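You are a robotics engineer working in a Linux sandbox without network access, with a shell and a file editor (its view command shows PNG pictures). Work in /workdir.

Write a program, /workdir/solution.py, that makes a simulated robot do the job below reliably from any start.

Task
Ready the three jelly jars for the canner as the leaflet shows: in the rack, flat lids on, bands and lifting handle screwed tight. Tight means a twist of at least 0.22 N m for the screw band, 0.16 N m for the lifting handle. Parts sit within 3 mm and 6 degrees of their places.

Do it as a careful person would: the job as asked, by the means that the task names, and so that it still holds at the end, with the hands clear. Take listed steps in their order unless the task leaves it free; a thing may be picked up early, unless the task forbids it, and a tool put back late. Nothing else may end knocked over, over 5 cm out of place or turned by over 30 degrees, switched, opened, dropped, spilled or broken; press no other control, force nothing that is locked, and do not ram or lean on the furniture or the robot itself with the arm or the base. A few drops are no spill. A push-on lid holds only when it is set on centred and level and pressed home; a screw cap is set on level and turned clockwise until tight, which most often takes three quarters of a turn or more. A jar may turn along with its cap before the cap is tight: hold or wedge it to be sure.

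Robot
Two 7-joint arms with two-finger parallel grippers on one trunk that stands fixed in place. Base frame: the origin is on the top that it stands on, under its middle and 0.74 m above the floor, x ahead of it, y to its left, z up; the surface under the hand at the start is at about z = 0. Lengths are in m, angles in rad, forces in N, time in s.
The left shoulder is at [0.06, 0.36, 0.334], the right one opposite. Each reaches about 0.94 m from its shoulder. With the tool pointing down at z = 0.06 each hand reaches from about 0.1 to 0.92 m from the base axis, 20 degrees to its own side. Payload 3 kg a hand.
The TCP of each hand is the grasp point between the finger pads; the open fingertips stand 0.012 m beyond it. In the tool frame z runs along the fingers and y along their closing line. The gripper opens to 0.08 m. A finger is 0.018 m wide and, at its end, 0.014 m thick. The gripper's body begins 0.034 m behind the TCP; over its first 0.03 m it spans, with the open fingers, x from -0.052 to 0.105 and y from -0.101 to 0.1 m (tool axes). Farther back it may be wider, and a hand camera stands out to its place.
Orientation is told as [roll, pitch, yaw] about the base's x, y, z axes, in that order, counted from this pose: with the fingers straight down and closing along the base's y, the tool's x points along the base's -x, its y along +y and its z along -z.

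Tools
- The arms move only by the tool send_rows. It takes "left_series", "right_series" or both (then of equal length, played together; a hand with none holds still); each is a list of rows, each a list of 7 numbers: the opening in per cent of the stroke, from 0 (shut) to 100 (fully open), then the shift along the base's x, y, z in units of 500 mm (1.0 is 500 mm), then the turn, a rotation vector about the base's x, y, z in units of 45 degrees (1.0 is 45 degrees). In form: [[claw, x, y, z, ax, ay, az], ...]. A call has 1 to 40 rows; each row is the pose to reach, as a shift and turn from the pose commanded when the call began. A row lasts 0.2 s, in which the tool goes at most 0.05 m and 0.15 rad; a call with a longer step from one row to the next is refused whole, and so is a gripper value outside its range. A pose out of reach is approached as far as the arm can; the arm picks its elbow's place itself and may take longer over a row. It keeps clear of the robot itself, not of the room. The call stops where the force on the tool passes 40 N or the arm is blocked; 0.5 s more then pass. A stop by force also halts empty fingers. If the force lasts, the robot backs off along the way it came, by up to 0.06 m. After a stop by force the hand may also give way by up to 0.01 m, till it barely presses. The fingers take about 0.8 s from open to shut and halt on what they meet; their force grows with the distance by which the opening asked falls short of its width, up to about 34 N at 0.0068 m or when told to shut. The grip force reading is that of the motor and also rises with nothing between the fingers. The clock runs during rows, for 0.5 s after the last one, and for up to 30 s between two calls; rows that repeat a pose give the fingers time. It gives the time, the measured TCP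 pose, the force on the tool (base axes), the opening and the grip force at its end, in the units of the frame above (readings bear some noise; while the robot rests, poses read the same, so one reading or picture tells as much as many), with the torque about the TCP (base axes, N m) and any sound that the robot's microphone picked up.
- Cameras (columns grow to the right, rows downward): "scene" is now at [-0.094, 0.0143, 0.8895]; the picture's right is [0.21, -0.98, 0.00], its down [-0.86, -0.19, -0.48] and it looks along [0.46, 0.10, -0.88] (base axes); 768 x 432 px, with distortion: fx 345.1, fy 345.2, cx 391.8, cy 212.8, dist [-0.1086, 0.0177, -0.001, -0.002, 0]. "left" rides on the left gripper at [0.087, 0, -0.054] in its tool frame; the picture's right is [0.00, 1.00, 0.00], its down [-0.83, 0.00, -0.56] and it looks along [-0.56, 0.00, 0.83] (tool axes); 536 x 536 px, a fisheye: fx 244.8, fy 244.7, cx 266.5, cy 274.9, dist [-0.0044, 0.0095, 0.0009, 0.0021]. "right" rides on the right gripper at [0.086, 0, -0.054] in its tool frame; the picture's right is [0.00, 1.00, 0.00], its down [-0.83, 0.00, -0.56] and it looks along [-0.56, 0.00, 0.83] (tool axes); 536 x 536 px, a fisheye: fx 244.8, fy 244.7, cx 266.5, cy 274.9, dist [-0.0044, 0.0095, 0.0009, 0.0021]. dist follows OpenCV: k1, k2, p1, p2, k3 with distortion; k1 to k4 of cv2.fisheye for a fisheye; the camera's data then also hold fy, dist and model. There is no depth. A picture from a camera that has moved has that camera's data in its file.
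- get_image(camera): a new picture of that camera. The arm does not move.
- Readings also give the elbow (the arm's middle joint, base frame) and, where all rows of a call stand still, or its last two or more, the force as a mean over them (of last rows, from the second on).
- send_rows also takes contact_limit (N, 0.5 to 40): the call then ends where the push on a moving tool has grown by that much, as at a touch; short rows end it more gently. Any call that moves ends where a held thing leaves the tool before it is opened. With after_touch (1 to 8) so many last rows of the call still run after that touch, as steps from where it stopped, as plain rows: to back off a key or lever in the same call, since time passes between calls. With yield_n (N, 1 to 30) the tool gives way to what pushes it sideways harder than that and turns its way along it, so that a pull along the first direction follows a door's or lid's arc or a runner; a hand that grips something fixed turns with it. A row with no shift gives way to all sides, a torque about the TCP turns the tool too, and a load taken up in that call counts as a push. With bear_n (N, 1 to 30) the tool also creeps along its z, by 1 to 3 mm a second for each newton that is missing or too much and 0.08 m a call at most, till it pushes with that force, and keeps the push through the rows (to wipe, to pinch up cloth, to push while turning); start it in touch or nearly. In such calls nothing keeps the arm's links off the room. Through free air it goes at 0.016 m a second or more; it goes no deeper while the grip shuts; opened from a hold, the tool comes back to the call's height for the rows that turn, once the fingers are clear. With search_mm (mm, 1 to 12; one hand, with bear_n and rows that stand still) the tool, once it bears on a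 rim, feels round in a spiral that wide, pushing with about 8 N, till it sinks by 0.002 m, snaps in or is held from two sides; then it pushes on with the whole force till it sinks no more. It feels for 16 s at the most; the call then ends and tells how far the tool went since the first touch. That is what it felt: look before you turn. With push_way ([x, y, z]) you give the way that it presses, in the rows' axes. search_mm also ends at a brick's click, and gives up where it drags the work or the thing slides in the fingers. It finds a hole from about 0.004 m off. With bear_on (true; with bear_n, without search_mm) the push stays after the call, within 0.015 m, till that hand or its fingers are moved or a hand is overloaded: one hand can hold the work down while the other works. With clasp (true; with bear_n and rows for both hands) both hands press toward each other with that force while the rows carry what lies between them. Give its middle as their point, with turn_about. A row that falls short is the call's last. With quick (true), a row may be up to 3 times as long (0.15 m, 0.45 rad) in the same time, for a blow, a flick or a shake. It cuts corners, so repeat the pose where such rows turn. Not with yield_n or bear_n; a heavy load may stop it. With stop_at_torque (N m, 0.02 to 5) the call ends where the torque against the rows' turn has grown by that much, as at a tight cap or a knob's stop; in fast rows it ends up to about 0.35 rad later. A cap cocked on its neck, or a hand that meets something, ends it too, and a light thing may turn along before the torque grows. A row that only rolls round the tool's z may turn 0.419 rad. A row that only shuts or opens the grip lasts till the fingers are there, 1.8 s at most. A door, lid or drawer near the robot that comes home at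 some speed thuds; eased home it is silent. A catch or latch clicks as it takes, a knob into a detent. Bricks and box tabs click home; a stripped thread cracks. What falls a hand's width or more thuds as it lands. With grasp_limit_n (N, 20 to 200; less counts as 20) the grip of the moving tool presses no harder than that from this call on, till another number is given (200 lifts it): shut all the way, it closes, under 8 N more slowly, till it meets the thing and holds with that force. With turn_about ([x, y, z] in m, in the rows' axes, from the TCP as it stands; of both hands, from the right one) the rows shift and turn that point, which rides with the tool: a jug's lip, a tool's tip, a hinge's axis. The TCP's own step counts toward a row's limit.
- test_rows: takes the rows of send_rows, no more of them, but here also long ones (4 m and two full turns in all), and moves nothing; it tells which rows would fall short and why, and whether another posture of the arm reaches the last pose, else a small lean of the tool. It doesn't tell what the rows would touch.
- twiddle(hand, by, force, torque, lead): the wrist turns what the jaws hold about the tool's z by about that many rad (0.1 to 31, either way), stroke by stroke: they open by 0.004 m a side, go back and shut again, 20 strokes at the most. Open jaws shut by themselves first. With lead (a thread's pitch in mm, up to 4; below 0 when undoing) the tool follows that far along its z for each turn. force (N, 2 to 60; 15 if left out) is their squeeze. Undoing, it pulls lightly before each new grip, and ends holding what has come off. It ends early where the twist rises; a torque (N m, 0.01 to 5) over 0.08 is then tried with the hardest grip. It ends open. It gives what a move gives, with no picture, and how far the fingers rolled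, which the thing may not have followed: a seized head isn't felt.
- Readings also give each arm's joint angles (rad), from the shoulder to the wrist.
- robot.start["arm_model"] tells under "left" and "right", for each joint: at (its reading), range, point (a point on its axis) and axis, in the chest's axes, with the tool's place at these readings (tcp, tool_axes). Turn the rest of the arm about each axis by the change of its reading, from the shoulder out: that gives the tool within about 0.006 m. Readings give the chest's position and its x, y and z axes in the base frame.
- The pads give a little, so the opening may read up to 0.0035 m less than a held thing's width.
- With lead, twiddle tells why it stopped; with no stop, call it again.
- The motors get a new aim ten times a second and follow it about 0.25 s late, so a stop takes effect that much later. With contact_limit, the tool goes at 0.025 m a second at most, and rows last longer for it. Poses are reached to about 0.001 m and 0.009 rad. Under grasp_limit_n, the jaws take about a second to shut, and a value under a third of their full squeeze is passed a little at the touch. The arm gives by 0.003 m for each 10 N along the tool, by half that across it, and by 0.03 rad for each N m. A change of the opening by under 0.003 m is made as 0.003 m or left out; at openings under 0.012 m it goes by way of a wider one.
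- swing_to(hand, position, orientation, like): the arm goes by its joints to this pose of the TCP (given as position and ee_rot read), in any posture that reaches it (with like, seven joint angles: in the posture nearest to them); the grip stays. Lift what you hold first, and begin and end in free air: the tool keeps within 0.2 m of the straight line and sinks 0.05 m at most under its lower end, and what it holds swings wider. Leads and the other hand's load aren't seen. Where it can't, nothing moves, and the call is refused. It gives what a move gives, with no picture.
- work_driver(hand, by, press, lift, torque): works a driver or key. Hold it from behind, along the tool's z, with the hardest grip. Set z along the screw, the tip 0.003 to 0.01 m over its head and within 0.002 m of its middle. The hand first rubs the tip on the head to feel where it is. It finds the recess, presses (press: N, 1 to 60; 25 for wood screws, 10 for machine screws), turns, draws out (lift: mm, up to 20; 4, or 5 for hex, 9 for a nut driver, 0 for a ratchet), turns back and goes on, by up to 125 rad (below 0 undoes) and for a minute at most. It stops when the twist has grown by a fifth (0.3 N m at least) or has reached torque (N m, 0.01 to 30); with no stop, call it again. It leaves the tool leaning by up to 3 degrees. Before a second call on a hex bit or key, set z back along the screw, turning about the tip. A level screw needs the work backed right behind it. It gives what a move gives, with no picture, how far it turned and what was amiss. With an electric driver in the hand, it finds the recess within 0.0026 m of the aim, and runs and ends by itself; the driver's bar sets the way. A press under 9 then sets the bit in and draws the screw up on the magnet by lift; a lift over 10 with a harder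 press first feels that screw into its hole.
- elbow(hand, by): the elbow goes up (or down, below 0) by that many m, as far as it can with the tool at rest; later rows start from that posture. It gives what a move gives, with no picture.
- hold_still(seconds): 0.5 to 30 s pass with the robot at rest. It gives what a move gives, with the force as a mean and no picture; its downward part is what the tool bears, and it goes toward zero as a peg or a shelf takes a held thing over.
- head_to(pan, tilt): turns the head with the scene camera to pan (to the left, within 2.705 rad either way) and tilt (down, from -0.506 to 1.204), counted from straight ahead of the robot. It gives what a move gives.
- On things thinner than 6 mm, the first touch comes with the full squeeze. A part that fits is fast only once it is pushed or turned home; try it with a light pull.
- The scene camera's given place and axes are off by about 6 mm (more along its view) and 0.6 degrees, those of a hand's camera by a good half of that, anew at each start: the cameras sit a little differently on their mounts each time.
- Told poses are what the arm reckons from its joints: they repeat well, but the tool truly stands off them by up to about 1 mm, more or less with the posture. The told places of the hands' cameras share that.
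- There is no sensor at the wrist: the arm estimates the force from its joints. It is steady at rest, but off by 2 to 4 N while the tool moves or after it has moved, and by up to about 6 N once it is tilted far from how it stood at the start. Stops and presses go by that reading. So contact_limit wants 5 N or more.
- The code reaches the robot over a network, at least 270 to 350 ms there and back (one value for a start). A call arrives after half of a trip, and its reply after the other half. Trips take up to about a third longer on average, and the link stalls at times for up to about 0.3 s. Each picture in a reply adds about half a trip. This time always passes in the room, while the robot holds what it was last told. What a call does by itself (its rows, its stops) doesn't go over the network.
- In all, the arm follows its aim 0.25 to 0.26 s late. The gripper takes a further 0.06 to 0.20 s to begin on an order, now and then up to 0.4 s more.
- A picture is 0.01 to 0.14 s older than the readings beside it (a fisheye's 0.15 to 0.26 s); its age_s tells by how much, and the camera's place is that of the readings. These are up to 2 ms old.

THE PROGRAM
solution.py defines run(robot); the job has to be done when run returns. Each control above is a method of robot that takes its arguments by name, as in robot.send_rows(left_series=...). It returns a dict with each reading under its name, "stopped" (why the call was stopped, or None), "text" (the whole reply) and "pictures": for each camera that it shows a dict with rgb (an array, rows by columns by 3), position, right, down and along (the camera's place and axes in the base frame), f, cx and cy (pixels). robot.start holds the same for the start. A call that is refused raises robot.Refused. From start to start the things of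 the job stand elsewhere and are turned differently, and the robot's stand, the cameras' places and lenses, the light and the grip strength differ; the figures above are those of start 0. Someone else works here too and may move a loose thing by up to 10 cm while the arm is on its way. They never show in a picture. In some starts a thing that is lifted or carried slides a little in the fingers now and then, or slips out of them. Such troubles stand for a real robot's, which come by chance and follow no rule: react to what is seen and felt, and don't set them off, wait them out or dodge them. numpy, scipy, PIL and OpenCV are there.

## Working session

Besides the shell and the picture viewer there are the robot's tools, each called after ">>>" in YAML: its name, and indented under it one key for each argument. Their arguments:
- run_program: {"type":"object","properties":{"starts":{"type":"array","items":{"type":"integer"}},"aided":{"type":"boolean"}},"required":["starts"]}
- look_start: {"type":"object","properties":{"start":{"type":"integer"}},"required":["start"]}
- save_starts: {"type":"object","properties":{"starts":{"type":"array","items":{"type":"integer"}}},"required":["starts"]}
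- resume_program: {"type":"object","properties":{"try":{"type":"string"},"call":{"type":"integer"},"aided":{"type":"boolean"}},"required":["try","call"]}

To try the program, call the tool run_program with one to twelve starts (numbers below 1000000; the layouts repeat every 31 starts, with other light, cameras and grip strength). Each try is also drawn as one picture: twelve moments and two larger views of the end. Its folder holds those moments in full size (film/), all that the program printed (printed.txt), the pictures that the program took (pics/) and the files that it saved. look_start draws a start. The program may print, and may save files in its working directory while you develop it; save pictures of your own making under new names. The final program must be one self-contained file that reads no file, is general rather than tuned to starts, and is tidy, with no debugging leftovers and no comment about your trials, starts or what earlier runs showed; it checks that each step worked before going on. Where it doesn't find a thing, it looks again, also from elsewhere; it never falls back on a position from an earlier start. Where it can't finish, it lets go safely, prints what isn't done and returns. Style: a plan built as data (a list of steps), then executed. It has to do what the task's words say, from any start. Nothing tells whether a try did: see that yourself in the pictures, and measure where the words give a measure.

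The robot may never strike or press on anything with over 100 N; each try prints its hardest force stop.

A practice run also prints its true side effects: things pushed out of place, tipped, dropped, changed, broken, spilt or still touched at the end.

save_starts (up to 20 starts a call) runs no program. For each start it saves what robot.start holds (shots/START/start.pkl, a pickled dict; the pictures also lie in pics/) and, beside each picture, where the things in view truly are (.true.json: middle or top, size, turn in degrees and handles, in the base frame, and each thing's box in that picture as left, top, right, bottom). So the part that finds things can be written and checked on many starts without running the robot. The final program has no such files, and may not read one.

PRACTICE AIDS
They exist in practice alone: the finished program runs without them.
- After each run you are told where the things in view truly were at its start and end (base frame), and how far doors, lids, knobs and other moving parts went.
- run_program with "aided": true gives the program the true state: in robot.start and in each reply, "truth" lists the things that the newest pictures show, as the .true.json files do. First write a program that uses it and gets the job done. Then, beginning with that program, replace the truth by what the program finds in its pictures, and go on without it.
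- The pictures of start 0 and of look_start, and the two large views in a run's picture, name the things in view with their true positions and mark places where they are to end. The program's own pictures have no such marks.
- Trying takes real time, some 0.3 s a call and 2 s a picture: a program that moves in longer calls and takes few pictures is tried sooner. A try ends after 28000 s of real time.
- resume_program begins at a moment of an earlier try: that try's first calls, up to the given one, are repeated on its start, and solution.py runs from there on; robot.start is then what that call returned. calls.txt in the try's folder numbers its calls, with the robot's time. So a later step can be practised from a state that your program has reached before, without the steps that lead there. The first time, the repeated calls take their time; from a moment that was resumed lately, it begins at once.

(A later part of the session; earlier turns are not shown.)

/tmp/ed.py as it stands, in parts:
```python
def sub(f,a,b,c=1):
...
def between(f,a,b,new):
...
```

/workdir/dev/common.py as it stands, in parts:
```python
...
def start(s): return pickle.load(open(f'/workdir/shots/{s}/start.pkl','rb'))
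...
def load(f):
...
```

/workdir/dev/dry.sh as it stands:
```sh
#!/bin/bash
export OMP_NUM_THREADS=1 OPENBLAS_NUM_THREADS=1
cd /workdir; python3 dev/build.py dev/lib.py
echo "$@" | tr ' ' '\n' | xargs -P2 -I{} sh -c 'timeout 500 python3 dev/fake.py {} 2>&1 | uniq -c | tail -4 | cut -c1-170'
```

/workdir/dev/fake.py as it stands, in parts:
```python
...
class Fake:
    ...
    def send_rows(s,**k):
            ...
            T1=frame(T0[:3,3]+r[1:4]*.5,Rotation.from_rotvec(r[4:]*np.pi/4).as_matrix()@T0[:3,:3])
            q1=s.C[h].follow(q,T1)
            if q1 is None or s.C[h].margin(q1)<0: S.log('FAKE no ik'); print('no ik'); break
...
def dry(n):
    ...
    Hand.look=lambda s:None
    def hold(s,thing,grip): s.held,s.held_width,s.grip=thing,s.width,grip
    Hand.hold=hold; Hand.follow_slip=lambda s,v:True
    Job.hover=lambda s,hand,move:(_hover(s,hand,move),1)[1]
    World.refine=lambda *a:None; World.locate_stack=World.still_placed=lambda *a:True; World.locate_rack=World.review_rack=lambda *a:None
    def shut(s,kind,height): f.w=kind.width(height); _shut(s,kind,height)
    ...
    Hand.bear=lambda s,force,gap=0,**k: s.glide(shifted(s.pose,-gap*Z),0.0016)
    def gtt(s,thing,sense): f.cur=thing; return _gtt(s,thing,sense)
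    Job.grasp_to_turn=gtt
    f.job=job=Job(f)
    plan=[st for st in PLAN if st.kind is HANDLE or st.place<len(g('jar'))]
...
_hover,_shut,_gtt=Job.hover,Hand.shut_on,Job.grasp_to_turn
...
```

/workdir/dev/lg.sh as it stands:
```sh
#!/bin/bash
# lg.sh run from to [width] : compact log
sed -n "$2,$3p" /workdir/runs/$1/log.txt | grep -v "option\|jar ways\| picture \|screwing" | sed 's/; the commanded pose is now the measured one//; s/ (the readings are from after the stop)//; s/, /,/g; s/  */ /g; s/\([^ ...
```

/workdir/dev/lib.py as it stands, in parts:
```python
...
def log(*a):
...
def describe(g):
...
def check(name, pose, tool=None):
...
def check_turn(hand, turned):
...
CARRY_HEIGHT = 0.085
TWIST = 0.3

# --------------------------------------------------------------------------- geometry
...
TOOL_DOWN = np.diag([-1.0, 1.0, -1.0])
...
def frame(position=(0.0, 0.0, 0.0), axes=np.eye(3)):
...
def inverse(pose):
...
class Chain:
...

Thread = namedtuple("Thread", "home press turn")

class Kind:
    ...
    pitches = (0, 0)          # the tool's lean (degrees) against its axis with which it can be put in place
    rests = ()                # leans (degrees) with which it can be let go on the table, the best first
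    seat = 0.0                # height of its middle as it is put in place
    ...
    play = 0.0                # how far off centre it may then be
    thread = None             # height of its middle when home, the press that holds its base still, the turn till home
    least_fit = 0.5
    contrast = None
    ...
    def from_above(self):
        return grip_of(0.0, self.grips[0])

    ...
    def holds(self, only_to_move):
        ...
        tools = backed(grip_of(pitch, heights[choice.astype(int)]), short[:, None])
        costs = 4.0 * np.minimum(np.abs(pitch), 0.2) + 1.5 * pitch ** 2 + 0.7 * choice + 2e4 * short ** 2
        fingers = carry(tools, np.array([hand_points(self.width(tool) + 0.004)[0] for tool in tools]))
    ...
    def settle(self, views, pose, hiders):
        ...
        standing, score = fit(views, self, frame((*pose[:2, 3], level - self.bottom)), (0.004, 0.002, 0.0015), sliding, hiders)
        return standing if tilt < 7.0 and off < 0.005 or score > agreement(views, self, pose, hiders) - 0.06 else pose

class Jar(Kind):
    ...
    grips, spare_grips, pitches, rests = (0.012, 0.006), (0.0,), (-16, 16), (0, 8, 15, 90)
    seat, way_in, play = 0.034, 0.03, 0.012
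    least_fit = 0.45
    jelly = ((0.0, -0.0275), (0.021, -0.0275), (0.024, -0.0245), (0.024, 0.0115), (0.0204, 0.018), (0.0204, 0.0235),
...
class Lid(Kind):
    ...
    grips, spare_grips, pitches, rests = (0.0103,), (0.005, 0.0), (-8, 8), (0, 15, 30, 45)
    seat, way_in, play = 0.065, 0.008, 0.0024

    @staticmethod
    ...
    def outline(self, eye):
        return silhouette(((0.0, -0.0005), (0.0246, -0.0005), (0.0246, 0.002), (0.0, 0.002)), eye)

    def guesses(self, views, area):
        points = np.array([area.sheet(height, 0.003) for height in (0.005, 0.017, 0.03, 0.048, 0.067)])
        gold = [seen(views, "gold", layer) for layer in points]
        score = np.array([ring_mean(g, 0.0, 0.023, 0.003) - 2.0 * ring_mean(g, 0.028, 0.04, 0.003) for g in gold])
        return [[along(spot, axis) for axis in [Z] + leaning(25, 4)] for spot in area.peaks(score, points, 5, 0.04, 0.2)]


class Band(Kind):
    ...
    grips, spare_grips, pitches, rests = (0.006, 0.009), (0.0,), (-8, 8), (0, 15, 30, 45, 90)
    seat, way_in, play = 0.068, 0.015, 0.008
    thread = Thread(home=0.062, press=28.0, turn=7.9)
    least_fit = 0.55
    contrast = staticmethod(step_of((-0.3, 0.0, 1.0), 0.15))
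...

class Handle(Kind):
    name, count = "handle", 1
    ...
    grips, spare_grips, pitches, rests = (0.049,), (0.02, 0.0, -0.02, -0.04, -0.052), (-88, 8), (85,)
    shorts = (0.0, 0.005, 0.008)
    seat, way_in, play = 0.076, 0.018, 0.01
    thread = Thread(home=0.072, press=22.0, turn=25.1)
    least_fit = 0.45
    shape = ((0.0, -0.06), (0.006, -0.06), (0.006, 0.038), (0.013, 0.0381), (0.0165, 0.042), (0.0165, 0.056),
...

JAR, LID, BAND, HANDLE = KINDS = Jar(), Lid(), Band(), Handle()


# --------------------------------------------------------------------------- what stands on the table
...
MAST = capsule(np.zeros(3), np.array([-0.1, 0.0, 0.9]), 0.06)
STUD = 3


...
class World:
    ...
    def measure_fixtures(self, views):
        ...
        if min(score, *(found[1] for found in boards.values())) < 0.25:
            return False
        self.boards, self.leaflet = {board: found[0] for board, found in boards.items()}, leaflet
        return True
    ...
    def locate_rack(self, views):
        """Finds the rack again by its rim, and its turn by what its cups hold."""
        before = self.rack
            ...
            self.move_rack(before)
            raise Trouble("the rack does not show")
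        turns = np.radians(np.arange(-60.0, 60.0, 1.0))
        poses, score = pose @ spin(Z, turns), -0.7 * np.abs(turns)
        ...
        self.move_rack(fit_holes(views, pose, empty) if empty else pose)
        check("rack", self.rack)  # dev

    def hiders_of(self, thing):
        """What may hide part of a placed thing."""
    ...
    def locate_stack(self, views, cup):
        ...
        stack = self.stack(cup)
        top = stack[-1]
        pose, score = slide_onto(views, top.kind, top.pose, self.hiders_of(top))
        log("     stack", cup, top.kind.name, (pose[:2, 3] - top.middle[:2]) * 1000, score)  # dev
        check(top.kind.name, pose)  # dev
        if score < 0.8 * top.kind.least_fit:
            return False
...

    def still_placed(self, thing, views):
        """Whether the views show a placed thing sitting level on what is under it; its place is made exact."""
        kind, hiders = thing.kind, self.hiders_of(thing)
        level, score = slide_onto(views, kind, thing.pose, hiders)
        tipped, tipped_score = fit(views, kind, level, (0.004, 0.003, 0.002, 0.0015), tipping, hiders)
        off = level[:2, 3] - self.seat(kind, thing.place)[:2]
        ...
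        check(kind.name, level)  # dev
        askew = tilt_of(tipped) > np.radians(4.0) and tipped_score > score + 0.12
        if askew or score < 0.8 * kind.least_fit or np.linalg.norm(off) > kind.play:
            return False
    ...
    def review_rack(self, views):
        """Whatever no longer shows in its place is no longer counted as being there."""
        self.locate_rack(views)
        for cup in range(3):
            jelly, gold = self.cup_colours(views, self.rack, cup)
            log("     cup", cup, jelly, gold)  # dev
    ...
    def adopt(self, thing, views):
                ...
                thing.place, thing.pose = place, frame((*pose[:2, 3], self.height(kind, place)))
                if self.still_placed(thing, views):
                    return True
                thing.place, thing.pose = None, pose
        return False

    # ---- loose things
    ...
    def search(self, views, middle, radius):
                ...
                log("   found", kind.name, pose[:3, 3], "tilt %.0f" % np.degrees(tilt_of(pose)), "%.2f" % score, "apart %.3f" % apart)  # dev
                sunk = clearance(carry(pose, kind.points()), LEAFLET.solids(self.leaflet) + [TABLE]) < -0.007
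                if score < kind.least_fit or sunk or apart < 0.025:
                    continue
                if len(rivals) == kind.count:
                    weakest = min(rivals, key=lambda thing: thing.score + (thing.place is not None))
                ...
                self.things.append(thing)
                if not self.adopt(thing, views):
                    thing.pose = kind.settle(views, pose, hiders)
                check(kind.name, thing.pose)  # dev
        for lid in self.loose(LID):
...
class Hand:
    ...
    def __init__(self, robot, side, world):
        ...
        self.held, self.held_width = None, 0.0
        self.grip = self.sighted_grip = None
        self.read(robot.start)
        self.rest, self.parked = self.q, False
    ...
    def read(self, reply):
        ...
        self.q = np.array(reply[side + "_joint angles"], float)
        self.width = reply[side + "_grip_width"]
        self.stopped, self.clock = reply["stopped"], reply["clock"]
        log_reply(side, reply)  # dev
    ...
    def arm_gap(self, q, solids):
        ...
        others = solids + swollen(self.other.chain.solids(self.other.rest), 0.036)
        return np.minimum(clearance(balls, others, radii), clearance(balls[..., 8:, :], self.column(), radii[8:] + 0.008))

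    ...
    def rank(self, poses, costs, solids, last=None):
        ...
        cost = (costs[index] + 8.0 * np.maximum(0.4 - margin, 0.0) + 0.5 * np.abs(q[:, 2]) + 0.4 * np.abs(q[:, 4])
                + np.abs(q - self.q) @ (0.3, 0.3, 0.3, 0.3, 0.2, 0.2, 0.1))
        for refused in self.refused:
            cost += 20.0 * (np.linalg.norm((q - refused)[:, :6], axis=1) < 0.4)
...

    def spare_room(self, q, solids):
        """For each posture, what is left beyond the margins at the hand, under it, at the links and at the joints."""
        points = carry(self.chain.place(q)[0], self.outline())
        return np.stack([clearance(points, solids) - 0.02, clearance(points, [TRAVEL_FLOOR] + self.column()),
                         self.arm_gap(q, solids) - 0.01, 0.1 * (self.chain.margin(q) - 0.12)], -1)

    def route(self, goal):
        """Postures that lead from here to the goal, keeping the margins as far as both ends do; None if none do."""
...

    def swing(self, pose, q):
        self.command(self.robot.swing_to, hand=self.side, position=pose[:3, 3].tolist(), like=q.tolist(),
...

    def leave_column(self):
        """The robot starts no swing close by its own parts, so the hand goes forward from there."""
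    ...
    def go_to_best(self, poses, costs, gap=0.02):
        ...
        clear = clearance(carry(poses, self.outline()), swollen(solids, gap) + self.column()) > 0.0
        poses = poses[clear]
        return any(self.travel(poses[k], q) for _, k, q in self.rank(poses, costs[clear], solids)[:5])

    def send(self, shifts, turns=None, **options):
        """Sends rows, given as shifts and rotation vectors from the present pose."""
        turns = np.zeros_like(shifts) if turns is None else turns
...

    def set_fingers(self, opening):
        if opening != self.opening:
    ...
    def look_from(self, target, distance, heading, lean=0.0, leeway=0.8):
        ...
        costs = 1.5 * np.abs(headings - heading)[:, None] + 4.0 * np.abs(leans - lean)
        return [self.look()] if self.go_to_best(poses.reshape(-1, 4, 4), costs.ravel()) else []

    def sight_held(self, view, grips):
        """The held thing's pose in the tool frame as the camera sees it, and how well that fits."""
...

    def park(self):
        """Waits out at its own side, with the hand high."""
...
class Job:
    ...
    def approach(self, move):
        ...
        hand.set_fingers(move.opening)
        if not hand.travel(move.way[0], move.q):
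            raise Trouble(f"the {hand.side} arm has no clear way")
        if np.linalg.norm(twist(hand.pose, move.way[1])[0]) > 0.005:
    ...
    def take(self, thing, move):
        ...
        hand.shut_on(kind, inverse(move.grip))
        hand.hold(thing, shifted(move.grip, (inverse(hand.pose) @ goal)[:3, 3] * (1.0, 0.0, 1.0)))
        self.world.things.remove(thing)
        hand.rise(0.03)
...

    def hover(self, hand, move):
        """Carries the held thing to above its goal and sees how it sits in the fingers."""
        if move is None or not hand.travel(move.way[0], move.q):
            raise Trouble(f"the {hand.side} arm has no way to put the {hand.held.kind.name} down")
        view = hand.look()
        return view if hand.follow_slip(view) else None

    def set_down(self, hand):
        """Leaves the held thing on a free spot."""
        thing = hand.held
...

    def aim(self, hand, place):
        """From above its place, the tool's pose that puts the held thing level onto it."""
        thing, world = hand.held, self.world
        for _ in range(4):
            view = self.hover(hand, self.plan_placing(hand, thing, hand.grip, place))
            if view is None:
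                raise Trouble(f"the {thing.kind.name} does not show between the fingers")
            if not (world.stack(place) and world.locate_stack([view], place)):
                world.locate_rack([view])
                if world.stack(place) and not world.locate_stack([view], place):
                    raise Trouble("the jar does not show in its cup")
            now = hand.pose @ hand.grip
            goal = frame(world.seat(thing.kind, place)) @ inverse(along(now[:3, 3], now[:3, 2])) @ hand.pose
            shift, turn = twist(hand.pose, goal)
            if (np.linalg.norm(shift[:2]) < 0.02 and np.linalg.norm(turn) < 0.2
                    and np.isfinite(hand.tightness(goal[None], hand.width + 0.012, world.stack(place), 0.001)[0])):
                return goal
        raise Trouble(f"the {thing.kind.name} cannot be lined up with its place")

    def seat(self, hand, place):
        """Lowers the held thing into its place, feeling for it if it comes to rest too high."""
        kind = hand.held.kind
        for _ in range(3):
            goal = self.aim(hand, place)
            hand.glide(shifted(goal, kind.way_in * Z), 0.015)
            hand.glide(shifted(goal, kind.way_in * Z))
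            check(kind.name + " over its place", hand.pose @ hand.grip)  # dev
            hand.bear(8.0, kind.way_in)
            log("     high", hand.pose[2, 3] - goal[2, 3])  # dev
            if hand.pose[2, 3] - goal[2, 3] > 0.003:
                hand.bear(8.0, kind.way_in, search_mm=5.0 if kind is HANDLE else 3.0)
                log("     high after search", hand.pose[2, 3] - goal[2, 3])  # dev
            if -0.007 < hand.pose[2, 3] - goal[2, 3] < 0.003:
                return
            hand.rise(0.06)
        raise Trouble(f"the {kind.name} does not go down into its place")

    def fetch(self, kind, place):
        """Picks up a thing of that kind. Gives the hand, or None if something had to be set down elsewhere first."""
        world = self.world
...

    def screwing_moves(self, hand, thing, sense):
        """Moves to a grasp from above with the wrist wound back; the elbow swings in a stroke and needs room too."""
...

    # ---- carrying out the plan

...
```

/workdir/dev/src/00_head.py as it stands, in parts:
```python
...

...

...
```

```bash
cd /workdir; cp -r dev/src dev/src_023; cat > /tmp/e1.py <<'E'
import sys; sys.path.insert(0,'/tmp')
from ed import *
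# ---- constants
sub('05_const.py','TWIST = 0.3\n','ARM_GIVE = 0.00033\n')
# ---- things
sub('36_things.py','Thread = namedtuple("Thread", "home press turn")',
'''# The height of a thing's middle when it is screwed home, the height above that at which it is gripped, the press (N)
# that keeps what is under it from turning along, the turn (rad) till it is home, and the further turn that tightens it.
Thread = namedtuple("Thread", "home grip press turn beyond")''')
sub('36_things.py','''    rests = ()   ''','''    pitch_cost = 1.5
    rests = ()   ''')
sub('36_things.py','''    thread = None             # height of its middle when home, the press that holds its base still, the turn till home
''','''    leeway = 0.005            # how much higher than planned the hand may end, as the thing may have slid in it
    search = 3.0              # how far (mm) it may feel round for its place
    asides = (0.0,) * 3       # how far aside each attempt to put it in place aims, as it may have pivoted in the hand
    thread = None
''')
sub('36_things.py','return grip_of(0.0, self.grips[0])','return grip_of(0.0, self.thread.grip)')
sub('36_things.py','+ 1.5 * pitch ** 2 +','+ self.pitch_cost * pitch ** 2 +')
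sub('36_things.py','if tilt < 7.0 and off < 0.005','if tilt < 12.0 and off < 0.005')
sub('36_things.py','''    seat, way_in, play = 0.034, 0.03, 0.012
''','''    seat, way_in, play, asides = 0.034, 0.03, 0.012, (0.0, 0.003, -0.003)
''')
sub('36_things.py','''    seat, way_in, play = 0.065, 0.008, 0.0024
''','''    seat, way_in, play, leeway = 0.065, 0.008, 0.0024, 0.003
''')
sub('36_things.py','''        return silhouette(((0.0, -0.0005), (0.0246, -0.0005), (0.0246, 0.002), (0.0, 0.002)), eye)
''','''        return silhouette(((0.0, -0.0005), (0.0246, -0.0005), (0.0246, 0.002), (0.0, 0.002)), eye)

    def holds(self, only_to_move):
        """Where the hand has to lean over a lid that lies flat, the lower corners of the fingertips take it."""
        tools, costs = super().holds(only_to_move)
        pitch = np.radians([-32.0, -24.0, -16.0, 16.0, 24.0, 32.0])
        corners = grip_of(pitch, 0.0) @ frame(np.outer(np.sign(pitch), 0.0075 * X) - 0.0108 * Z)
        return np.vstack([tools, corners]), np.append(costs, 3.0 + 3.0 * np.abs(pitch))
''')
sub('36_things.py','''    seat, way_in, play = 0.068, 0.015, 0.008
    thread = Thread(home=0.062, press=28.0, turn=7.9)
''','''    seat, way_in, play, leeway, asides = 0.068, 0.015, 0.008, 0.004, (0.0, 0.002, -0.002)
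    thread = Thread(home=0.062, grip=0.008, press=30.0, turn=7.9, beyond=0.45)
''')
sub('36_things.py','''class Handle(Kind):''','''class BandOnJar(Band):
    """Over the rack, a band's rim differs from what is behind it in little more than brightness."""

    least_fit = 0.65

    @staticmethod
    def contrast(inner, outer):
        return np.maximum(Band.contrast(inner, outer), 0.7 * any_step(inner, outer))


class Handle(Kind):''')
sub('36_things.py','''    shorts = (0.0, 0.005, 0.008)
    seat, way_in, play = 0.076, 0.018, 0.01
    thread = Thread(home=0.072, press=22.0, turn=25.1)
''','''    shorts, pitch_cost = (0.0, 0.005, 0.008), 5.0
    seat, way_in, play, search, asides = 0.076, 0.018, 0.01, 0.0, (0.0, 0.0045, -0.0045, 0.009, -0.009)
    thread = Thread(home=0.072, grip=0.05, press=18.0, turn=25.05, beyond=0.15)
''')
sub('36_things.py','''KINDS = Jar(), Lid(), Band(), Handle()
''','''KINDS = Jar(), Lid(), Band(), Handle()
LOOK_IN_PLACE = {JAR: JAR, LID: LID, BAND: BandOnJar(), HANDLE: HANDLE}
''')
# ---- world
sub('40_world.py','''"""Finds the rack again by its rim, and its turn by what its cups hold."""''','''"""Finds the rack again by its rim, and its turn by what its cups hold; tells whether it shows."""''')
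sub('40_world.py','''            raise Trouble("the rack does not show")
''','''            return False
''')
sub('40_world.py','''        check("rack", self.rack)  # dev
''','''        check("rack", self.rack)  # dev
        return True
''')
sub('40_world.py','''        top = stack[-1]
        pose, score = slide_onto(views, top.kind, top.pose, self.hiders_of(top))''','''        top, look = stack[-1], LOOK_IN_PLACE[stack[-1].kind]
        pose, score = slide_onto(views, look, top.pose, self.hiders_of(top))''')
sub('40_world.py','if score < 0.8 * top.kind.least_fit:','if score < 0.8 * look.least_fit:')
sub('40_world.py','''    def still_placed(self''','''    def locate_place(self, views, place):
        """Finds an empty cup, the stud, or the top of what stands in a cup; tells whether the views show it."""
        if not self.stack(place):
            return self.locate_rack(views)
        return self.locate_stack(views, place) or self.locate_rack(views) and self.locate_stack(views, place)

    def still_placed(self''')
sub('40_world.py','''        kind, hiders = thing.kind, self.hiders_of(thing)
        level, score = slide_onto(views, kind, thing.pose, hiders)
        tipped, tipped_score = fit(views, kind, level,''','''        kind, look, hiders = thing.kind, LOOK_IN_PLACE[thing.kind], self.hiders_of(thing)
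        level, score = slide_onto(views, look, thing.pose, hiders)
        tipped, tipped_score = fit(views, look, level,''')
sub('40_world.py','np.radians(4.0) and tipped_score','np.radians(5.5) and tipped_score')
sub('40_world.py','if askew or score < 0.8 * kind.least_fit','if askew or score < 0.8 * look.least_fit')
sub('40_world.py','''        self.locate_rack(views)
        for cup in range(3):
            jelly''','''        if not self.locate_rack(views):
            raise Trouble("the rack does not show")
        for cup in range(3):
            jelly''')
sub('40_world.py','''                sunk = clearance(carry(pose, kind.points()), LEAFLET.solids(self.leaflet) + [TABLE]) < -0.007
                if score < kind.least_fit or sunk or apart < 0.025:
                    continue
''','''                if score < kind.least_fit or apart < 0.025:
                    continue
                pose = kind.settle(views, pose, hiders)
                if clearance(carry(pose, kind.points()), LEAFLET.solids(self.leaflet) + [TABLE]) < -0.007:
                    continue
''')
sub('40_world.py','''                if not self.adopt(thing, views):
                    thing.pose = kind.settle(views, pose, hiders)
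''','''                self.adopt(thing, views)
''')
sub('40_world.py','''                if self.still_placed(thing, views):
                    return True
                thing.place, thing.pose = None, pose
        return False
''','''                if self.still_placed(thing, views):
                    return
                thing.place, thing.pose = None, pose
''')
sub('40_world.py','''STUD = 3
''','''TRUNK = swollen([MAST], 0.1)
STUD = 3
''')
# ---- hand
sub('50_hand.py','''        self.grip = self.sighted_grip = None
''','''        self.grip = None
''')
sub('50_hand.py','''        self.width = reply[side + "_grip_width"]
''','''        self.width, self.squeeze = reply[side + "_grip_width"], reply[side + "_grip_force"]
        self.push = reply[side + "_force"][2]
''')
sub('50_hand.py','radii[8:] + 0.008))','radii[8:] + 0.02))')
sub('50_hand.py','''                + np.abs(q - self.q) @ (0.3, 0.3, 0.3, 0.3, 0.2, 0.2, 0.1))
''','''                + 2.0 * np.maximum(np.abs(q[:, 2]) - 1.2, 0.0) + 3.0 * np.maximum(np.abs(q[:, 4]) - 1.5, 0.0)
                + np.abs(q - self.q) @ (0.3, 0.3, 0.3, 0.3, 0.2, 0.2, 0.1))
''')
between('50_hand.py','    def spare_room(','    def route(','''    def spare_room(self, q, solids):
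        """For each posture, what is left beyond the margins round the hand, at the links and at the joints."""
        points = carry(self.chain.place(q)[0], self.outline())
        return np.stack([clearance(points, solids) - 0.02, clearance(points, [TRAVEL_FLOOR] + self.column()),
                         clearance(points, TRUNK), self.arm_gap(q, solids) - 0.01, 0.1 * (self.chain.margin(q) - 0.12)], -1)

''')
between('50_hand.py','    def swing(','    def leave_column(','''    def swing(self, q, halvings=3):
        """Goes to a posture by the joints. The robot refuses some long swings, above all with a load, but not their parts."""
        pose = self.chain.place(q)[0]
        try:
            self.command(self.robot.swing_to, hand=self.side, position=pose[:3, 3].tolist(), like=q.tolist(),
                         orientation=Rotation.from_matrix(pose[:3, :3] @ TOOL_DOWN).as_euler("xyz").tolist())
        except self.robot.Refused:
            log("REFUSED", halvings, self.q.round(2), q.round(2))  # dev
            if not halvings:
                raise
            for part in ((self.q + q) / 2.0, q):
                self.swing(part, halvings - 1)
        self.expect(pose, 0.01)

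    def travel(self, q):
        """Goes through free air to a posture; tells whether there was a way."""
        route = self.route(q)
        log("route", self.side, self.chain.place(q)[0][:3, 3], q.round(2), route and len(route))  # dev
        try:
            for leg in route or ():
                for via in np.linspace(self.q, leg, int(np.abs(leg - self.q)[:6].max() / 1.4) + 2)[1:]:
                    self.swing(via)
        except self.robot.Refused:
            route = None
            self.leave_column()
        if route is None:
            self.refused.append(q)
        return route is not None

''')
sub('50_hand.py','''        poses = poses[clear]
        return any(self.travel(poses[k], q) for _, k, q in self.rank(poses, costs[clear], solids)[:5])''','''        return any(self.travel(q) for _, _, q in self.rank(poses[clear], costs[clear], solids)[:5])''')
sub('50_hand.py','''"""Sends rows, given as shifts and rotation vectors from the present pose."""''','''"""Sends rows, given as shifts and rotation vectors from the pose last commanded."""''')
sub('50_hand.py','''    def set_fingers(self''','''    def press(self, force):
        """Sinks or rises till the arm's give makes the tool press down with that force, unless the pads slide."""
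        height = self.pose[2, 3]
        for _ in range(2):
            if abs(force - self.push) > 2.0 and self.pose[2, 3] > height - 0.002:
                self.send(np.outer((0.4, 0.8, 1.0, 1.0), ARM_GIVE * (self.push - force) * Z))

    def set_fingers(self''')
sub('50_hand.py','''        return [self.look()] if self.go_to_best(poses.reshape(-1, 4, 4), costs.ravel()) else []
''','''        return [self.past_load(self.look())] if self.go_to_best(poses.reshape(-1, 4, 4), costs.ravel()) else []
''')
between('50_hand.py','    def sight_held(','    def park(','''    def past_load(self, view):
        """The view without the part that a held thing takes up."""
        if self.held:
            view.cover(carry(self.pose @ self.grip, self.held.kind.points()))
        return view

    def follow_slip(self, view):
        """Notes if the held thing has slid or pivoted between the pads by more than touch can make up for."""
        kind, axes = self.held.kind, self.pose[:3, :3].T

        def between_pads(pose):
            ways = free_motions(pose, axes[1:], axes[1:2])
            ways[2, :3] = np.cross(ways[2, 3:], pose[:3, 3] - self.pose[:3, 3])
            return ways

        guesses = np.array([shifted(spin(Y, np.radians(pitch)) @ self.grip, sag * Z)
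                            for pitch in (0.0, -12.0, 12.0, -24.0, 24.0) for sag in (0.0, 0.007)])
        pose, score = best_fit([view], kind, self.pose @ guesses, motions=between_pads)
        slid = inverse(self.pose) @ pose @ inverse(self.grip)
        gross = abs(slid[2, 3]) > 0.006 or tilt_of(slid) > np.radians(13.0)
        log("     grip", kind.name, describe(self.grip), "slid", describe(slid @ frame(axes=TOOL_DOWN)), "%.2f -> %.2f" % (agreement([view], kind, self.pose @ self.grip), score))  # dev
        check(kind.name + " by touch", self.pose @ self.grip, self.pose)  # dev
        if gross and score > max(agreement([view], kind, self.pose @ self.grip) + 0.25, kind.least_fit):
            self.grip = shifted(slid, -slid[1, 3] * Y) @ self.grip
            check(kind.name + " after SLIP", self.pose @ self.grip, self.pose)  # dev

''')
# ---- job
sub('60_job.py','if not hand.travel(move.way[0], move.q):\n            raise Trouble(f"the {hand.side} arm has no clear way")','if not hand.travel(move.q):\n            raise Trouble(f"the {hand.side} arm has no clear way")')
sub('60_job.py','''        hand.hold(thing, shifted(move.grip, (inverse(hand.pose) @ goal)[:3, 3] * (1.0, 0.0, 1.0)))
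''','''        hand.held, hand.held_width = thing, hand.width
        hand.grip = shifted(move.grip, (inverse(hand.pose) @ goal)[:3, 3] * (1.0, 0.0, 1.0))
''')
between('60_job.py','    def hover(','    def set_down(','''    def hover(self, hand, move):
        """Carries the held thing to above its goal and sees how it sits in the fingers. Gives the view."""
        if move is None or not hand.travel(move.q):
            raise Trouble(f"the {hand.side} arm has no way to put the {hand.held.kind.name} down")
        view = hand.look()
        hand.follow_slip(view)
        return hand.past_load(view)

''')
between('60_job.py','    def aim(','    def fetch(','''    def aim(self, hand, place):
        """From above its place, the tool's pose that puts the held thing level onto it."""
        thing, world, found = hand.held, self.world, False
        for _ in range(4):
            view = self.hover(hand, self.plan_placing(hand, thing, hand.grip, place))
            if not (world.locate_place([view], place) or found):
                views = hand.look_from(world.rack[:3, 3], 0.3, 0.0, 0.15, 1.6)
                found = bool(views) and world.locate_place(views, place)
                if not found:
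                    raise Trouble(f"the place for the {thing.kind.name} does not show")
                continue
            now = hand.pose @ hand.grip
            goal = frame(world.seat(thing.kind, place)) @ inverse(along(now[:3, 3], now[:3, 2])) @ hand.pose
            shift, turn = twist(hand.pose, goal)
            if (np.linalg.norm(shift[:2]) < 0.02 and np.linalg.norm(turn) < 0.2
                    and np.isfinite(hand.tightness(goal[None], hand.width + 0.012, world.stack(place), 0.001)[0])):
                return goal
        raise Trouble(f"the {thing.kind.name} cannot be lined up with its place")

    def seat(self, hand, place):
        """Lowers the held thing into its place, feeling for it if it comes to rest too high."""
        kind = hand.held.kind
        for aside in kind.asides:
            goal = self.aim(hand, place)
            above = shifted(goal, kind.way_in * Z + aside * np.cross(goal[:3, 1], Z))
            hand.glide(above, 0.015)
            hand.glide(above)
            check(kind.name + " over its place", hand.pose @ hand.grip)  # dev
            hand.bear(8.0, kind.way_in)
            log("     high", hand.pose[2, 3] - goal[2, 3])  # dev
            if kind.search and hand.pose[2, 3] - goal[2, 3] > 0.003:
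                hand.bear(8.0, kind.way_in, search_mm=kind.search)
                log("     high after search", hand.pose[2, 3] - goal[2, 3])  # dev
            if -0.007 < hand.pose[2, 3] - goal[2, 3] < kind.leeway:
                return
            hand.rise(0.06)
        raise Trouble(f"the {kind.name} does not go down into its place")

''')
between('60_job.py','    def screwing_moves(','    # ---- carrying out','''    def screwing_moves(self, hand, thing):
        """Moves to a grasp from above with the wrist wound back; the elbow swings in a stroke and needs room too."""
        kind, without = thing.kind, self.world.stack(thing.place)
        goals = frame(thing.middle) @ spin(Z, circle(48)) @ kind.from_above
        opening, solids = kind.width(kind.from_above) + 0.014, hand.surroundings(without)
        if not np.isfinite(hand.tightness(goals, opening, without, 0.002)).all():
            return
        halfway = (hand.chain.low[6] + hand.chain.high[6]) / 2.0 + np.linspace(-0.06, 0.06, 13)
        for cost, k, q in hand.rank(goals, self.vary(np.zeros(len(goals))), solids, halfway)[:4]:
            back, ahead = (hand.rolled(q, goals[k], sense, solids) for sense in (-1.0, 1.0))
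            stroke = np.array(back[::-1] + [q] + ahead)
            way = way_to_grasp(spin(Z, ROLL_STEP * len(back), thing.middle) @ goals[k])
            above = hand.follow(stroke[0], way[2::-1], solids)
            if len(above) == 3 and len(stroke) > 8:
                cost += 2.0 * ROLL_STEP * (27 - len(stroke)) + 60.0 * max(0.05 - hand.arm_gap(stroke, solids).min(), 0.0)
                log("     screwing", hand.side, len(stroke), "%.1f" % cost, hand.arm_gap(stroke, solids).min(), stroke[0].round(2), stroke[-1].round(2))  # dev
                yield Move(cost, hand, way, above[-1], opening)

    def close_on(self, hand, thing):
        """Takes hold of a placed band or handle from above."""
        kind = thing.kind
        goal = facing(shifted(kind.from_above, thing.middle), hand.pose[:3, 1])
        if hand.pose[2, 3] > goal[2, 3] + 0.03:
            hand.glide(backed(goal, 0.025))
        hand.reach(goal)
        hand.shut_on(kind, kind.from_above)

    def release(self, hand, thing):
        """Eases off and opens. The rack has followed the hand."""
        world = self.world
        hand.press(0.0)
        world.move_rack(shifted(world.rack, (hand.pose[:3, 3] - thing.middle) * (1.0, 1.0, 0.0)))
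        thing.pose[2, 3] = world.height(thing.kind, thing.place)
        hand.set_fingers(thing.kind.width(thing.kind.from_above) + 0.014)

    def room_to_screw(self, hand, thing, sense, least):
        """How far the hand can turn on. It grips anew if that is too little, or if the pads have slid down."""
        slid = self.world.height(thing.kind, thing.place) + thing.kind.thread.grip - hand.pose[2, 3]
        if hand.room_to_roll(sense) < least or slid > 0.004:
            self.release(hand, thing)
            hand.roll(-sense * hand.room_to_roll(-sense), 0.4)
            self.close_on(hand, thing)
        room = hand.room_to_roll(sense)
        if room < least:
            raise Trouble(f"there is no room to turn the {thing.kind.name}")
        return room

    def run_along(self, hand, thing, by):
        """One quick stroke under a light press. Tells whether the thing went up or down as its thread should take it."""
        world, place, sense = self.world, thing.place, np.sign(by)
        room = self.room_to_screw(hand, thing, sense, min(abs(by) + 1.0, 1.4))
        hand.bear(12.0)
        height, due = hand.pose[2, 3], world.height(thing.kind, place)
        world.turned[place] += hand.roll(sense * min(room, abs(by)), 0.35, bear_n=12.0, stop_at_torque=0.35)
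        check_turn(hand, world.turned[place])  # dev
        due -= world.height(thing.kind, place)
        return due < 0.002 or height - hand.pose[2, 3] > 0.4 * due

    def bear_down_and_turn(self, hand, thing, by, **options):
        """A slow turn under a press that keeps the jar or the rack from turning along. Tells whether it was stopped."""
        self.room_to_screw(hand, thing, 1.0, by)
        hand.press(min(thing.kind.thread.press, 1.12 * hand.squeeze))
        self.world.turned[thing.place] += hand.roll(-0.03, 0.05) + hand.roll(by, 0.05, **options)
        check_turn(hand, self.world.turned[thing.place])  # dev
        return bool(hand.stopped)

    def screw_down(self, hand, thing):
        """Runs the thread down and turns on till the twist has stopped the hand twice running, then a little more.
        Gives what is amiss, if anything."""
        turned, place, thread = self.world.turned, thing.place, thing.kind.thread
        for _ in range(16):
            if turned[place] < thread.turn - 0.3:
                follows = self.run_along(hand, thing, thread.turn - 0.2 - turned[place])
                if not follows or hand.stopped and turned[place] < thread.turn - 1.0 and all(
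                        self.bear_down_and_turn(hand, thing, 0.3, stop_at_torque=0.2) for _ in range(3)):
                    self.turn_back(hand, thing)
                    return "bound before it was home"
        for _ in range(8):
            if all(self.bear_down_and_turn(hand, thing, 0.3, stop_at_torque=0.2) for _ in range(2)):
                if not self.bear_down_and_turn(hand, thing, thread.beyond + max(thread.turn - turned[place], 0.0)):
                    return None
        return "does not come tight"

    def turn_back(self, hand, thing):
        """Undoes a thread till it sits loose and level again."""
        turned, place = self.world.turned, thing.place
        for _ in range(8):
            if turned[place] > -0.5:
                self.run_along(hand, thing, -1.0 - turned[place])
        turned[place] = 0.0

    def tighten(self, kind, place):
        """Step: the band or handle is screwed tight, and is seen to sit in its place."""
        world, thing = self.world, self.world.placed(kind, place)
        self.doubt = thing.middle
        moves = [move for hand in self.hands for move in self.screwing_moves(hand, thing)]
        if not moves:
            raise Trouble(f"there is no room to turn the {kind.name}")
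        hand = self.approach(min(moves, key=lambda move: move.cost + 2.0 * (move.hand is not self.hand)))
        if not world.still_placed(thing, [hand.look()]):
            raise Trouble(f"the {kind.name} does not sit in its place")
        self.close_on(hand, thing)
        amiss = self.screw_down(hand, thing)
        self.release(hand, thing)
        hand.rise(0.07)
        if amiss:
            raise Trouble(f"the {kind.name} {amiss}")
        world.tight[place] = True
        if not world.still_placed(thing, [hand.look()]):
            raise Trouble(f"the {kind.name} does not show in its place")
        self.doubt = None

''')
E
python3 /tmp/e1.py && python3 dev/build.py dev/lib.py && python3 -c "import sys; sys.path.insert(0,'dev'); import lib"; grep -n "TWIST\|sighted\|\.hold(" dev/src/*
```

```text
(no output)
```

```bash
cd /workdir; python3 - <<'E'
s=open('dev/fake.py').read()
s=s.replace("""            q1=s.C[h].follow(q,T1)""","""            if 'bear_n' in k and r[6]: T1[2,3]+=r[6]*np.pi/4*(0.00076 if s.cur.kind is BAND else 0.00016)
            q1=s.C[h].follow(q,T1)""")
s=s.replace("""    def hold(s,thing,grip): s.held,s.held_width,s.grip=thing,s.width,grip
    Hand.hold=hold; Hand.follow_slip=lambda s,v:True
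    Job.hover=lambda s,hand,move:(_hover(s,hand,move),1)[1]
    World.refine=lambda *a:None; World.locate_stack=World.still_placed=lambda *a:True; World.locate_rack=World.review_rack=lambda *a:None""",
"""    Hand.follow_slip=Hand.past_load=Hand.press=lambda s,v:True
    World.refine=lambda *a:None; World.locate_stack=World.still_placed=World.locate_rack=World.review_rack=lambda *a:True""")
s=s.replace("""    def gtt(s,thing,sense): f.cur=thing; return _gtt(s,thing,sense)
    Job.grasp_to_turn=gtt""","""    def gtt(s,hand,thing): f.cur=thing; return _gtt(s,hand,thing)
    Job.close_on=gtt""").replace("Job.grasp_to_turn\n","Job.close_on\n")
open('dev/fake.py','w').write(s)
E
time dev/dry.sh 0 4 9 1
```

```text
      1 0 calls 273 clock 561 cpu 38.6 [12]
      1 9 calls 275 clock 578 cpu 46.8 [13]
      1 4 calls 319 clock 669 cpu 96.6 [21]
      1 1 calls 301 clock 633 cpu 55.1 [14]
real	2m21.771s
user	3m56.306s
sys	0m1.254s
```

```bash
cd /workdir; ls shots | head -3; sed -n 1,30p dev/common.py; cat > dev/x_tight.py <<'E'

def run(robot):
    import glob
    first = pickle.load(open('/workdir/shots/1/start.pkl', 'rb'))
    r = robot.hold_still(seconds=0.5)
    robot = Spy(robot); robot.start = dict(first, **{k: v for k, v in r.items() if k != 'pictures'})
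    job = Job(robot); w = job.world; left, right = job.hands
    with open('/workdir/runs/023_start1/views.pkl', 'rb') as f:
        while True:
            try: m = pickle.load(f)
            except EOFError: break
            if m['n'] > 150:
                h = job.hands[m['side'] == 'right']; h.mount, h.felt = m['mount'], m['felt']
    w.rack = level_pose(0.352, -0.11, 0.0); w.far, w.left = 0.73, 0.5
    w.leaflet = level_pose(0.64, -0.11, 0.0)
    for k in range(3):
        for kind in (JAR, LID) + ((BAND,) if k == 0 else ()):
            t = Thing(kind, frame((*carry(w.rack, CUPS)[k, :2], kind.seat)), [], 1.0); t.place = k; w.things.append(t)
    right.opening = 0.07; job.hand = right; left.parked = True
    right.rise(0.07)
    job.tighten(BAND, 0)
    log("second time")
    job.tighten(BAND, 0)
E
python3 dev/build.py solution.py dev/x_tight.py
```

```text
0
1
10
import json,pickle,glob,numpy as np,cv2
def truth(s):
    th={}
    for c in ('scene','left','right'):
        for t in json.load(open(f'/workdir/shots/{s}/pics/000_{c}.true.json'))['things']:
            if 'centre' in t: th[(t['name'],tuple(t['centre']))]=t
    return [t for k,t in sorted(th.items())]
def start(s): return pickle.load(open(f'/workdir/shots/{s}/start.pkl','rb'))
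class Cam:
    def __init__(s,d,rgb=None):
        s.p=np.array(d['position'],float); s.R=np.array([d['right'],d['down'],d['along']],float).T
        u,_,vt=np.linalg.svd(s.R); s.R=u@vt
        s.f=np.array([d['f'],d['fy']]); s.c=np.array([d['cx'],d['cy']]); s.k=np.array(d['dist'],float); s.fish=d['model']=='fisheye'
        s.rgb=d.get('rgb') if rgb is None else rgb
    def proj(s,P):
        q=(np.asarray(P,float)-s.p)@s.R
        if s.fish:
            r=np.hypot(q[...,0],q[...,1])+1e-12; t=np.arctan2(r,q[...,2]); t2=t*t
            td=t*(1+t2*(s.k[0]+t2*(s.k[1]+t2*(s.k[2]+t2*s.k[3]))))
            return q[...,:2]*(td/r)[...,None]*s.f+s.c
        x=q[...,0]/q[...,2];y=q[...,1]/q[...,2];r2=x*x+y*y;k=s.k
        m=1+r2*(k[0]+r2*(k[1]+r2*k[4]))
        return np.stack([x*m+2*k[2]*x*y+k[3]*(r2+2*x*x),y*m+k[2]*(r2+2*y*y)+2*k[3]*x*y],-1)*s.f+s.c
def load(f):
    f=f[:-4] if f.endswith('.png') else f
    return Cam(json.load(open(f+'.json')),cv2.imread(f+'.png')[...,::-1].copy())
def ortho(cam,o,u,v,w,h,res,grid=0.01,gm=0.7):
    o,u,v=map(np.array,(o,u,v))
    a=(np.arange(int(w/res))+.5)*res-w/2; b=(np.arange(int(h/res))+.5)*res-h/2
    P=o+a[None,:,None]*u-b[:,None,None]*v
```

>>> resume_program:
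  try: "023_start1"
  call: 194
  aided: true

```text
start 1: the program ran to its end; ended at 475 s after 53 calls; force stops 0; side effects: none; picture: runs/028_start1/film.png
truly, at the start (base frame, m): canning rack middle [0.352, -0.11, 0.013], turned -90.0 degrees; currant jelly jar middle [0.261, 0.164, 0.031], turned -151.0 degrees; flat lid middle [0.287, -0.287, 0.029], turned -100.0 degrees; currant jelly jar middle [0.273, 0.046, 0.043], turned 49.0 degrees; flat lid middle [0.374, -0.303, 0.029], turned -100.0 degrees; currant jelly jar middle [0.424, 0.204, 0.027], turned -1.0 degrees; flat lid middle [0.46, -0.319, 0.029], turned -100.0 degrees; lifting handle middle [0.524, 0.063, 0.013], turned 170.0 degrees; screw band middle [0.25, -0.405, 0.02], turned -100.0 degrees; screw band middle [0.344, -0.418, 0.02], turned -105.0 degrees; screw band middle [0.445, -0.404, 0.02], turned -100.0 degrees; canning leaflet middle [0.636, -0.11, 0.133], turned -89.0 degrees; lid board middle [0.366, -0.346, 0.014], turned -100.0 degrees; yellow t-shirt middle [0.537, -0.585, 0.006], its own corners (two of the hem, then the upper outer ends) [[0.371, -0.709, 0.002], [0.703, -0.709, 0.002], [0.605, -0.606, 0.005], [0.468, -0.601, 0.005]], the middle of its top edge [0.537, -0.685, 0.006], 51% lying open; jar board middle [0.363, 0.085, 0.02], turned -89.0 degrees
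truly, at the end (base frame, m): canning rack middle [0.354, -0.109, 0.013], turned -90.0 degrees; currant jelly jar middle [0.329, -0.064, 0.034], turned 164.0 degrees; flat lid middle [0.406, -0.109, 0.065], turned -144.0 degrees; currant jelly jar middle [0.406, -0.108, 0.034], turned -82.0 degrees; flat lid middle [0.329, -0.063, 0.065], turned -86.0 degrees; currant jelly jar middle [0.329, -0.155, 0.034], turned -70.0 degrees; flat lid middle [0.329, -0.155, 0.065], turned -116.0 degrees; lifting handle middle [0.524, 0.063, 0.013], turned 170.0 degrees; screw band middle [0.25, -0.405, 0.02], turned -100.0 degrees; screw band middle [0.344, -0.418, 0.02], turned -105.0 degrees; screw band middle [0.406, -0.108, 0.062], turned 132.0 degrees; canning leaflet middle [0.636, -0.11, 0.133], turned -89.0 degrees; jar board middle [0.363, 0.085, 0.02], turned -89.0 degrees; lid board middle [0.366, -0.346, 0.014], turned -100.0 degrees
```

```bash
cd /workdir; cat runs/028_start1/printed.txt; dev/lg.sh 028_start1 1 200 200 | sed 's/q \[[^]]*\]//'
```

```text
edge [1. . .] .384 36.5
edge [. 1. .] .62 34.1
 #0 l 381.9 [.4403,.2403,.3399] [.0,.002,.002] F [-.8,-1.1,.5] Tz .06 w .0617  
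 #0 r 381.9 [.4052,-.1107,.0742] [.003,.004,-2.176] F [-.8,-1.0,.2] Tz .19 w .0686  
 #1 r 383.6 [.4052,-.1108,.1443] [.002,-.005,-2.177] F [-1.5,-.4,-.4] Tz .01 w .0686  
route right [ .4042 -.11 .146 ] [ .09 -.01 .54 2.65 .01 .5 -3.49] 1
 #2 r 385.8 [.4044,-.1103,.1457] [-.002,.002,-2.176] F [.0,.3,-.9] Tz -.06 w .0686  
 placed? band off [ 1.1 -.7] moved [ 1.1 -.7] score .83 tipped .90 tilt 1.3
 ERR band [.3 .3 . ] tilt .0 true 0 [.405,-.111,.068] -56.0
 #4 r 387.9 [.4049,-.1105,.1011] [-.004,.002,-2.176] F [-.7,-.3,-.5] Tz .12 w .0686  
 #5 r 390.1 [.4057,-.111,.0764] [.007,-.003,-2.176] F [-.2,-2.0,-.5] Tz .05 w .0686  
 #6 r 392.0 [.4057,-.1108,.0766] [.009,-.003,-2.176] F [-.4,-1.4,-.4] Tz .06 w .0554  
 #7 r 393.9 [.4056,-.11,.0753] [.009,.0,-2.176] F [-2.8,-1.5,10.5] Tz .12 w .0554  
 #8 r 398.3 [.4052,-.1091,.0698] [.003,-.002,-1.091] F [-4.0,1.7,9.8] Tz .1 w .0554  
 turned 5.20 [('band',[.406,-.11,.064],7.0,0),('jar',[.406,-.11,.034],-14.0,0),('rack',[.352,-.11,.013],-90.0,0)]
 #9 r 400.0 [.405,-.1099,.0702] [.003,.0,-1.091] F [-2.0,1.7,1.1] Tz .25 w .0554  
 #10 r 401.4 [.4054,-.1105,.0701] [.01,-.005,-1.091] F [-.2,.7,.3] Tz .1 w .0703  
 #11 r 405.1 [.4051,-.11,.0699] [.009,-.004,-2.164] F [-1.7,-1.3,-.8] Tz .13 w .0703  
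 #12 r 406.3 [.405,-.1104,.072] [-.003,.0,-2.173] F [-2.0,-1.5,-1.1] Tz .08 w .0703  
 #13 r 408.0 [.4049,-.1103,.072] [-.002,.0,-2.173] F [-2.3,-1.1,-.8] Tz .03 w .0554  
 #14 r 409.8 [.4056,-.1098,.0705] [-.002,.003,-2.171] F [-6.2,-3.0,12.8] Tz .12 w .0554  
 #15 r 412.4 [.4056,-.1093,.0682] [-.002,-.003,1.613] F [-2.2,-1.5,10.1] Tz .14 w .0552  
 turned 7.70 [('band',[.406,-.11,.062],-135.0,0),('jar',[.406,-.11,.034],-12.0,0),('rack',[.353,-.11,.013],-90.0,0)]
 #16 r 414.1 [.4057,-.1091,.0681] [-.001,-.007,1.613] F [-5.6,-5.0,23.8] Tz .15 w .0552  
 #17 r 415.8 [.4058,-.1091,.068] [-.001,-.009,1.613] F [-5.8,-3.3,26.1] Tz .14 w .0552  
 #18 r 416.8 [.4059,-.1091,.068] [-.002,-.005,1.632] F [-5.7,-4.1,26.0] Tz .13 w .0552  
 #19 r 418.9 [.406,-.109,.0677] [.0,-.005,1.34] F [-7.4,-2.4,25.6] Tz .31 w .0554  
 turned 7.97 [('band',[.406,-.11,.062],-150.0,0),('jar',[.406,-.11,.034],-12.0,0),('rack',[.353,-.11,.013],-90.0,0)]
 #20 r 420.1 [.4061,-.109,.0677] [.0,-.004,1.361] F [-8.8,-1.8,26.0] Tz .14 w .0554  
 #21 r 422.8 [.4055,-.1087,.0676] [.0,-.005,1.079] F [-1.6,-2.0,-1.1] Tz .18 w .0554  ['stopped in row 6 (right hand): the torque grew by the amount asked']
 turned 8.23 [('band',[.406,-.109,.062],-165.0,0),('jar',[.406,-.109,.034],-21.0,0),('rack',[.353,-.11,.013],-90.0,0)]
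 #22 r 424.4 [.4057,-.1086,.0674] [.0,-.009,1.078] F [-8.1,-6.6,23.4] Tz .16 w .0554  
 #23 r 426.1 [.4059,-.1085,.0674] [.0,-.01,1.078] F [-9.9,-8.1,29.1] Tz .17 w .0554  
 #24 r 427.3 [.4063,-.1086,.0671] [.0,-.012,1.1] F [-6.5,-7.1,29.5] Tz -.06 w .0554  
 #25 r 428.9 [.406,-.1081,.0674] [.0,-.009,1.011] F [-2.3,-2.0,2.4] Tz .1 w .0554  ['stopped in row 3 (right hand): the torque grew by the amount asked']
 turned 8.30 [('band',[.406,-.109,.062],-169.0,0),('jar',[.406,-.109,.034],-24.0,0),('rack',[.353,-.11,.013],-90.0,0)]
 #26 r 430.6 [.4062,-.1081,.0673] [.0,-.012,1.011] F [-7.9,-6.7,25.0] Tz .11 w .0554  
 #27 r 431.7 [.4065,-.1083,.0674] [.0,-.01,1.035] F [-8.1,-7.3,25.5] Tz -.05 w .0554  
 #28 r 434.5 [.4062,-.108,.0672] [.0,-.016,.594] F [-6.1,-4.1,23.1] Tz .09 w .0554  
 turned 8.72 [('band',[.406,-.108,.061],167.0,0),('jar',[.406,-.108,.034],-48.0,0),('rack',[.354,-.109,.013],-90.0,0)]
 #29 r 436.1 [.4064,-.1079,.0675] [.0,-.011,.59] F [-1.0,-2.7,3.6] Tz .01 w .0554  
 #30 r 437.8 [.4064,-.1079,.0675] [-.002,-.011,.59] F [.8,-2.0,-.6] Tz -.03 w .0554  
 #31 r 439.2 [.4064,-.1079,.0675] [-.002,-.011,.59] F [.9,-1.6,-1.1] Tz -.01 w .0703  
 #32 r 440.8 [.4062,-.1084,.1383] [-.002,-.012,.59] F [-1.7,-.5,-1.6] Tz .06 w .0703  
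 placed? band off [-1.1 -.8] moved [-1.1 -.8] score .84 tipped .85 tilt .9
 ERR band [-.7 .3 . ] tilt .0 true 0 [.406,-.109,.062] 166.0
second time
route right [ .4053 -.1087 .14 ] [ .29 .02 .34 2.64 -.01 .48 -3.54] 1
 #34 r 447.4 [.4053,-.1085,.1398] [.002,.0,-2.103] F [-.6,.3,-2.3] Tz .1 w .0703  
 placed? band off [1.1 .8] moved [1.1 .8] score .83 tipped .88 tilt 1.2
 ERR band [.4 1.1 . ] tilt .0 true 0 [.406,-.109,.062] 166.0
 #36 r 449.5 [.4055,-.108,.0952] [.002,-.002,-2.103] F [-.4,-1.5,-2.4] Tz .17 w .0703  
 #37 r 451.7 [.407,-.108,.07] [.0,.0,-2.103] F [.3,.0,.1] Tz .05 w .0703  
 #38 r 453.6 [.407,-.108,.0701] [.002,.0,-2.103] F [.3,.0,.1] Tz .08 w .0552  
 #39 r 455.3 [.4076,-.1075,.0677] [.0,.003,-2.1] F [-5.8,-3.3,18.7] Tz .11 w .0552  
 #40 r 456.4 [.4078,-.1077,.0676] [-.003,.003,-2.077] F [-7.4,-2.3,18.5] Tz .01 w .0552  
 #41 r 458.0 [.4077,-.1075,.0679] [-.003,.004,-2.182] F [-.8,-1.3,1.5] Tz .1 w .0552  ['stopped in row 3 (right hand): the torque grew by the amount asked']
 turned 8.80 [('band',[.407,-.109,.062],161.0,0),('jar',[.407,-.109,.034],-53.0,0),('rack',[.354,-.109,.013],-90.0,0)]
 #42 r 459.7 [.4078,-.1073,.0676] [-.002,.005,-2.182] F [-6.6,-5.5,22.6] Tz .12 w .055  
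 #43 r 461.3 [.408,-.1072,.0675] [-.002,.007,-2.182] F [-8.3,-6.6,28.0] Tz .12 w .055  
 #44 r 462.4 [.4082,-.1068,.0675] [.0,.01,-2.157] F [-7.2,-6.0,28.6] Tz .05 w .055  
 #45 r 463.6 [.4082,-.1065,.0674] [.0,.011,-2.178] F [-.2,-.9,-.2] Tz .11 w .055  ['stopped in row 3 (right hand): the torque grew by the amount asked']
 turned 8.79 [('band',[.407,-.109,.062],159.0,0),('jar',[.407,-.109,.034],-55.0,0),('rack',[.354,-.109,.013],-90.0,0)]
 #46 r 465.3 [.409,-.106,.0634] [.0,.012,-2.175] F [-3.2,-.6,13.0] Tz .11 w .0547  
 #47 r 466.4 [.4089,-.106,.0634] [.002,.012,-2.152] F [-1.8,-1.9,13.4] Tz .01 w .0547  
 #48 r 469.2 [.4095,-.1064,.0634] [.0,.014,-2.592] F [-1.4,-1.8,8.6] Tz .17 w .0547  
 turned 9.21 [('band',[.407,-.108,.062],133.0,0),('jar',[.407,-.108,.034],-82.0,0),('rack',[.354,-.109,.013],-90.0,0)]
 #49 r 470.9 [.4091,-.1063,.0635] [.0,.014,-2.596] F [-.3,-2.4,1.7] Tz .08 w .0547  
 #50 r 472.7 [.409,-.1063,.0635] [-.002,.014,-2.596] F [-.9,-.9,-3.1] Tz .07 w .0696  
 #51 r 474.3 [.408,-.1067,.1314] [.0,.014,-2.596] F [.6,.3,-2.0] Tz -.08 w .0696  
 placed? band off [-2.2 -1.8] moved [-2.2 -1.8] score .72 tipped .78 tilt 1.3
 ERR band [ .9 -.1 . ] tilt .0 true 0 [.406,-.108,.062] 132.0
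```

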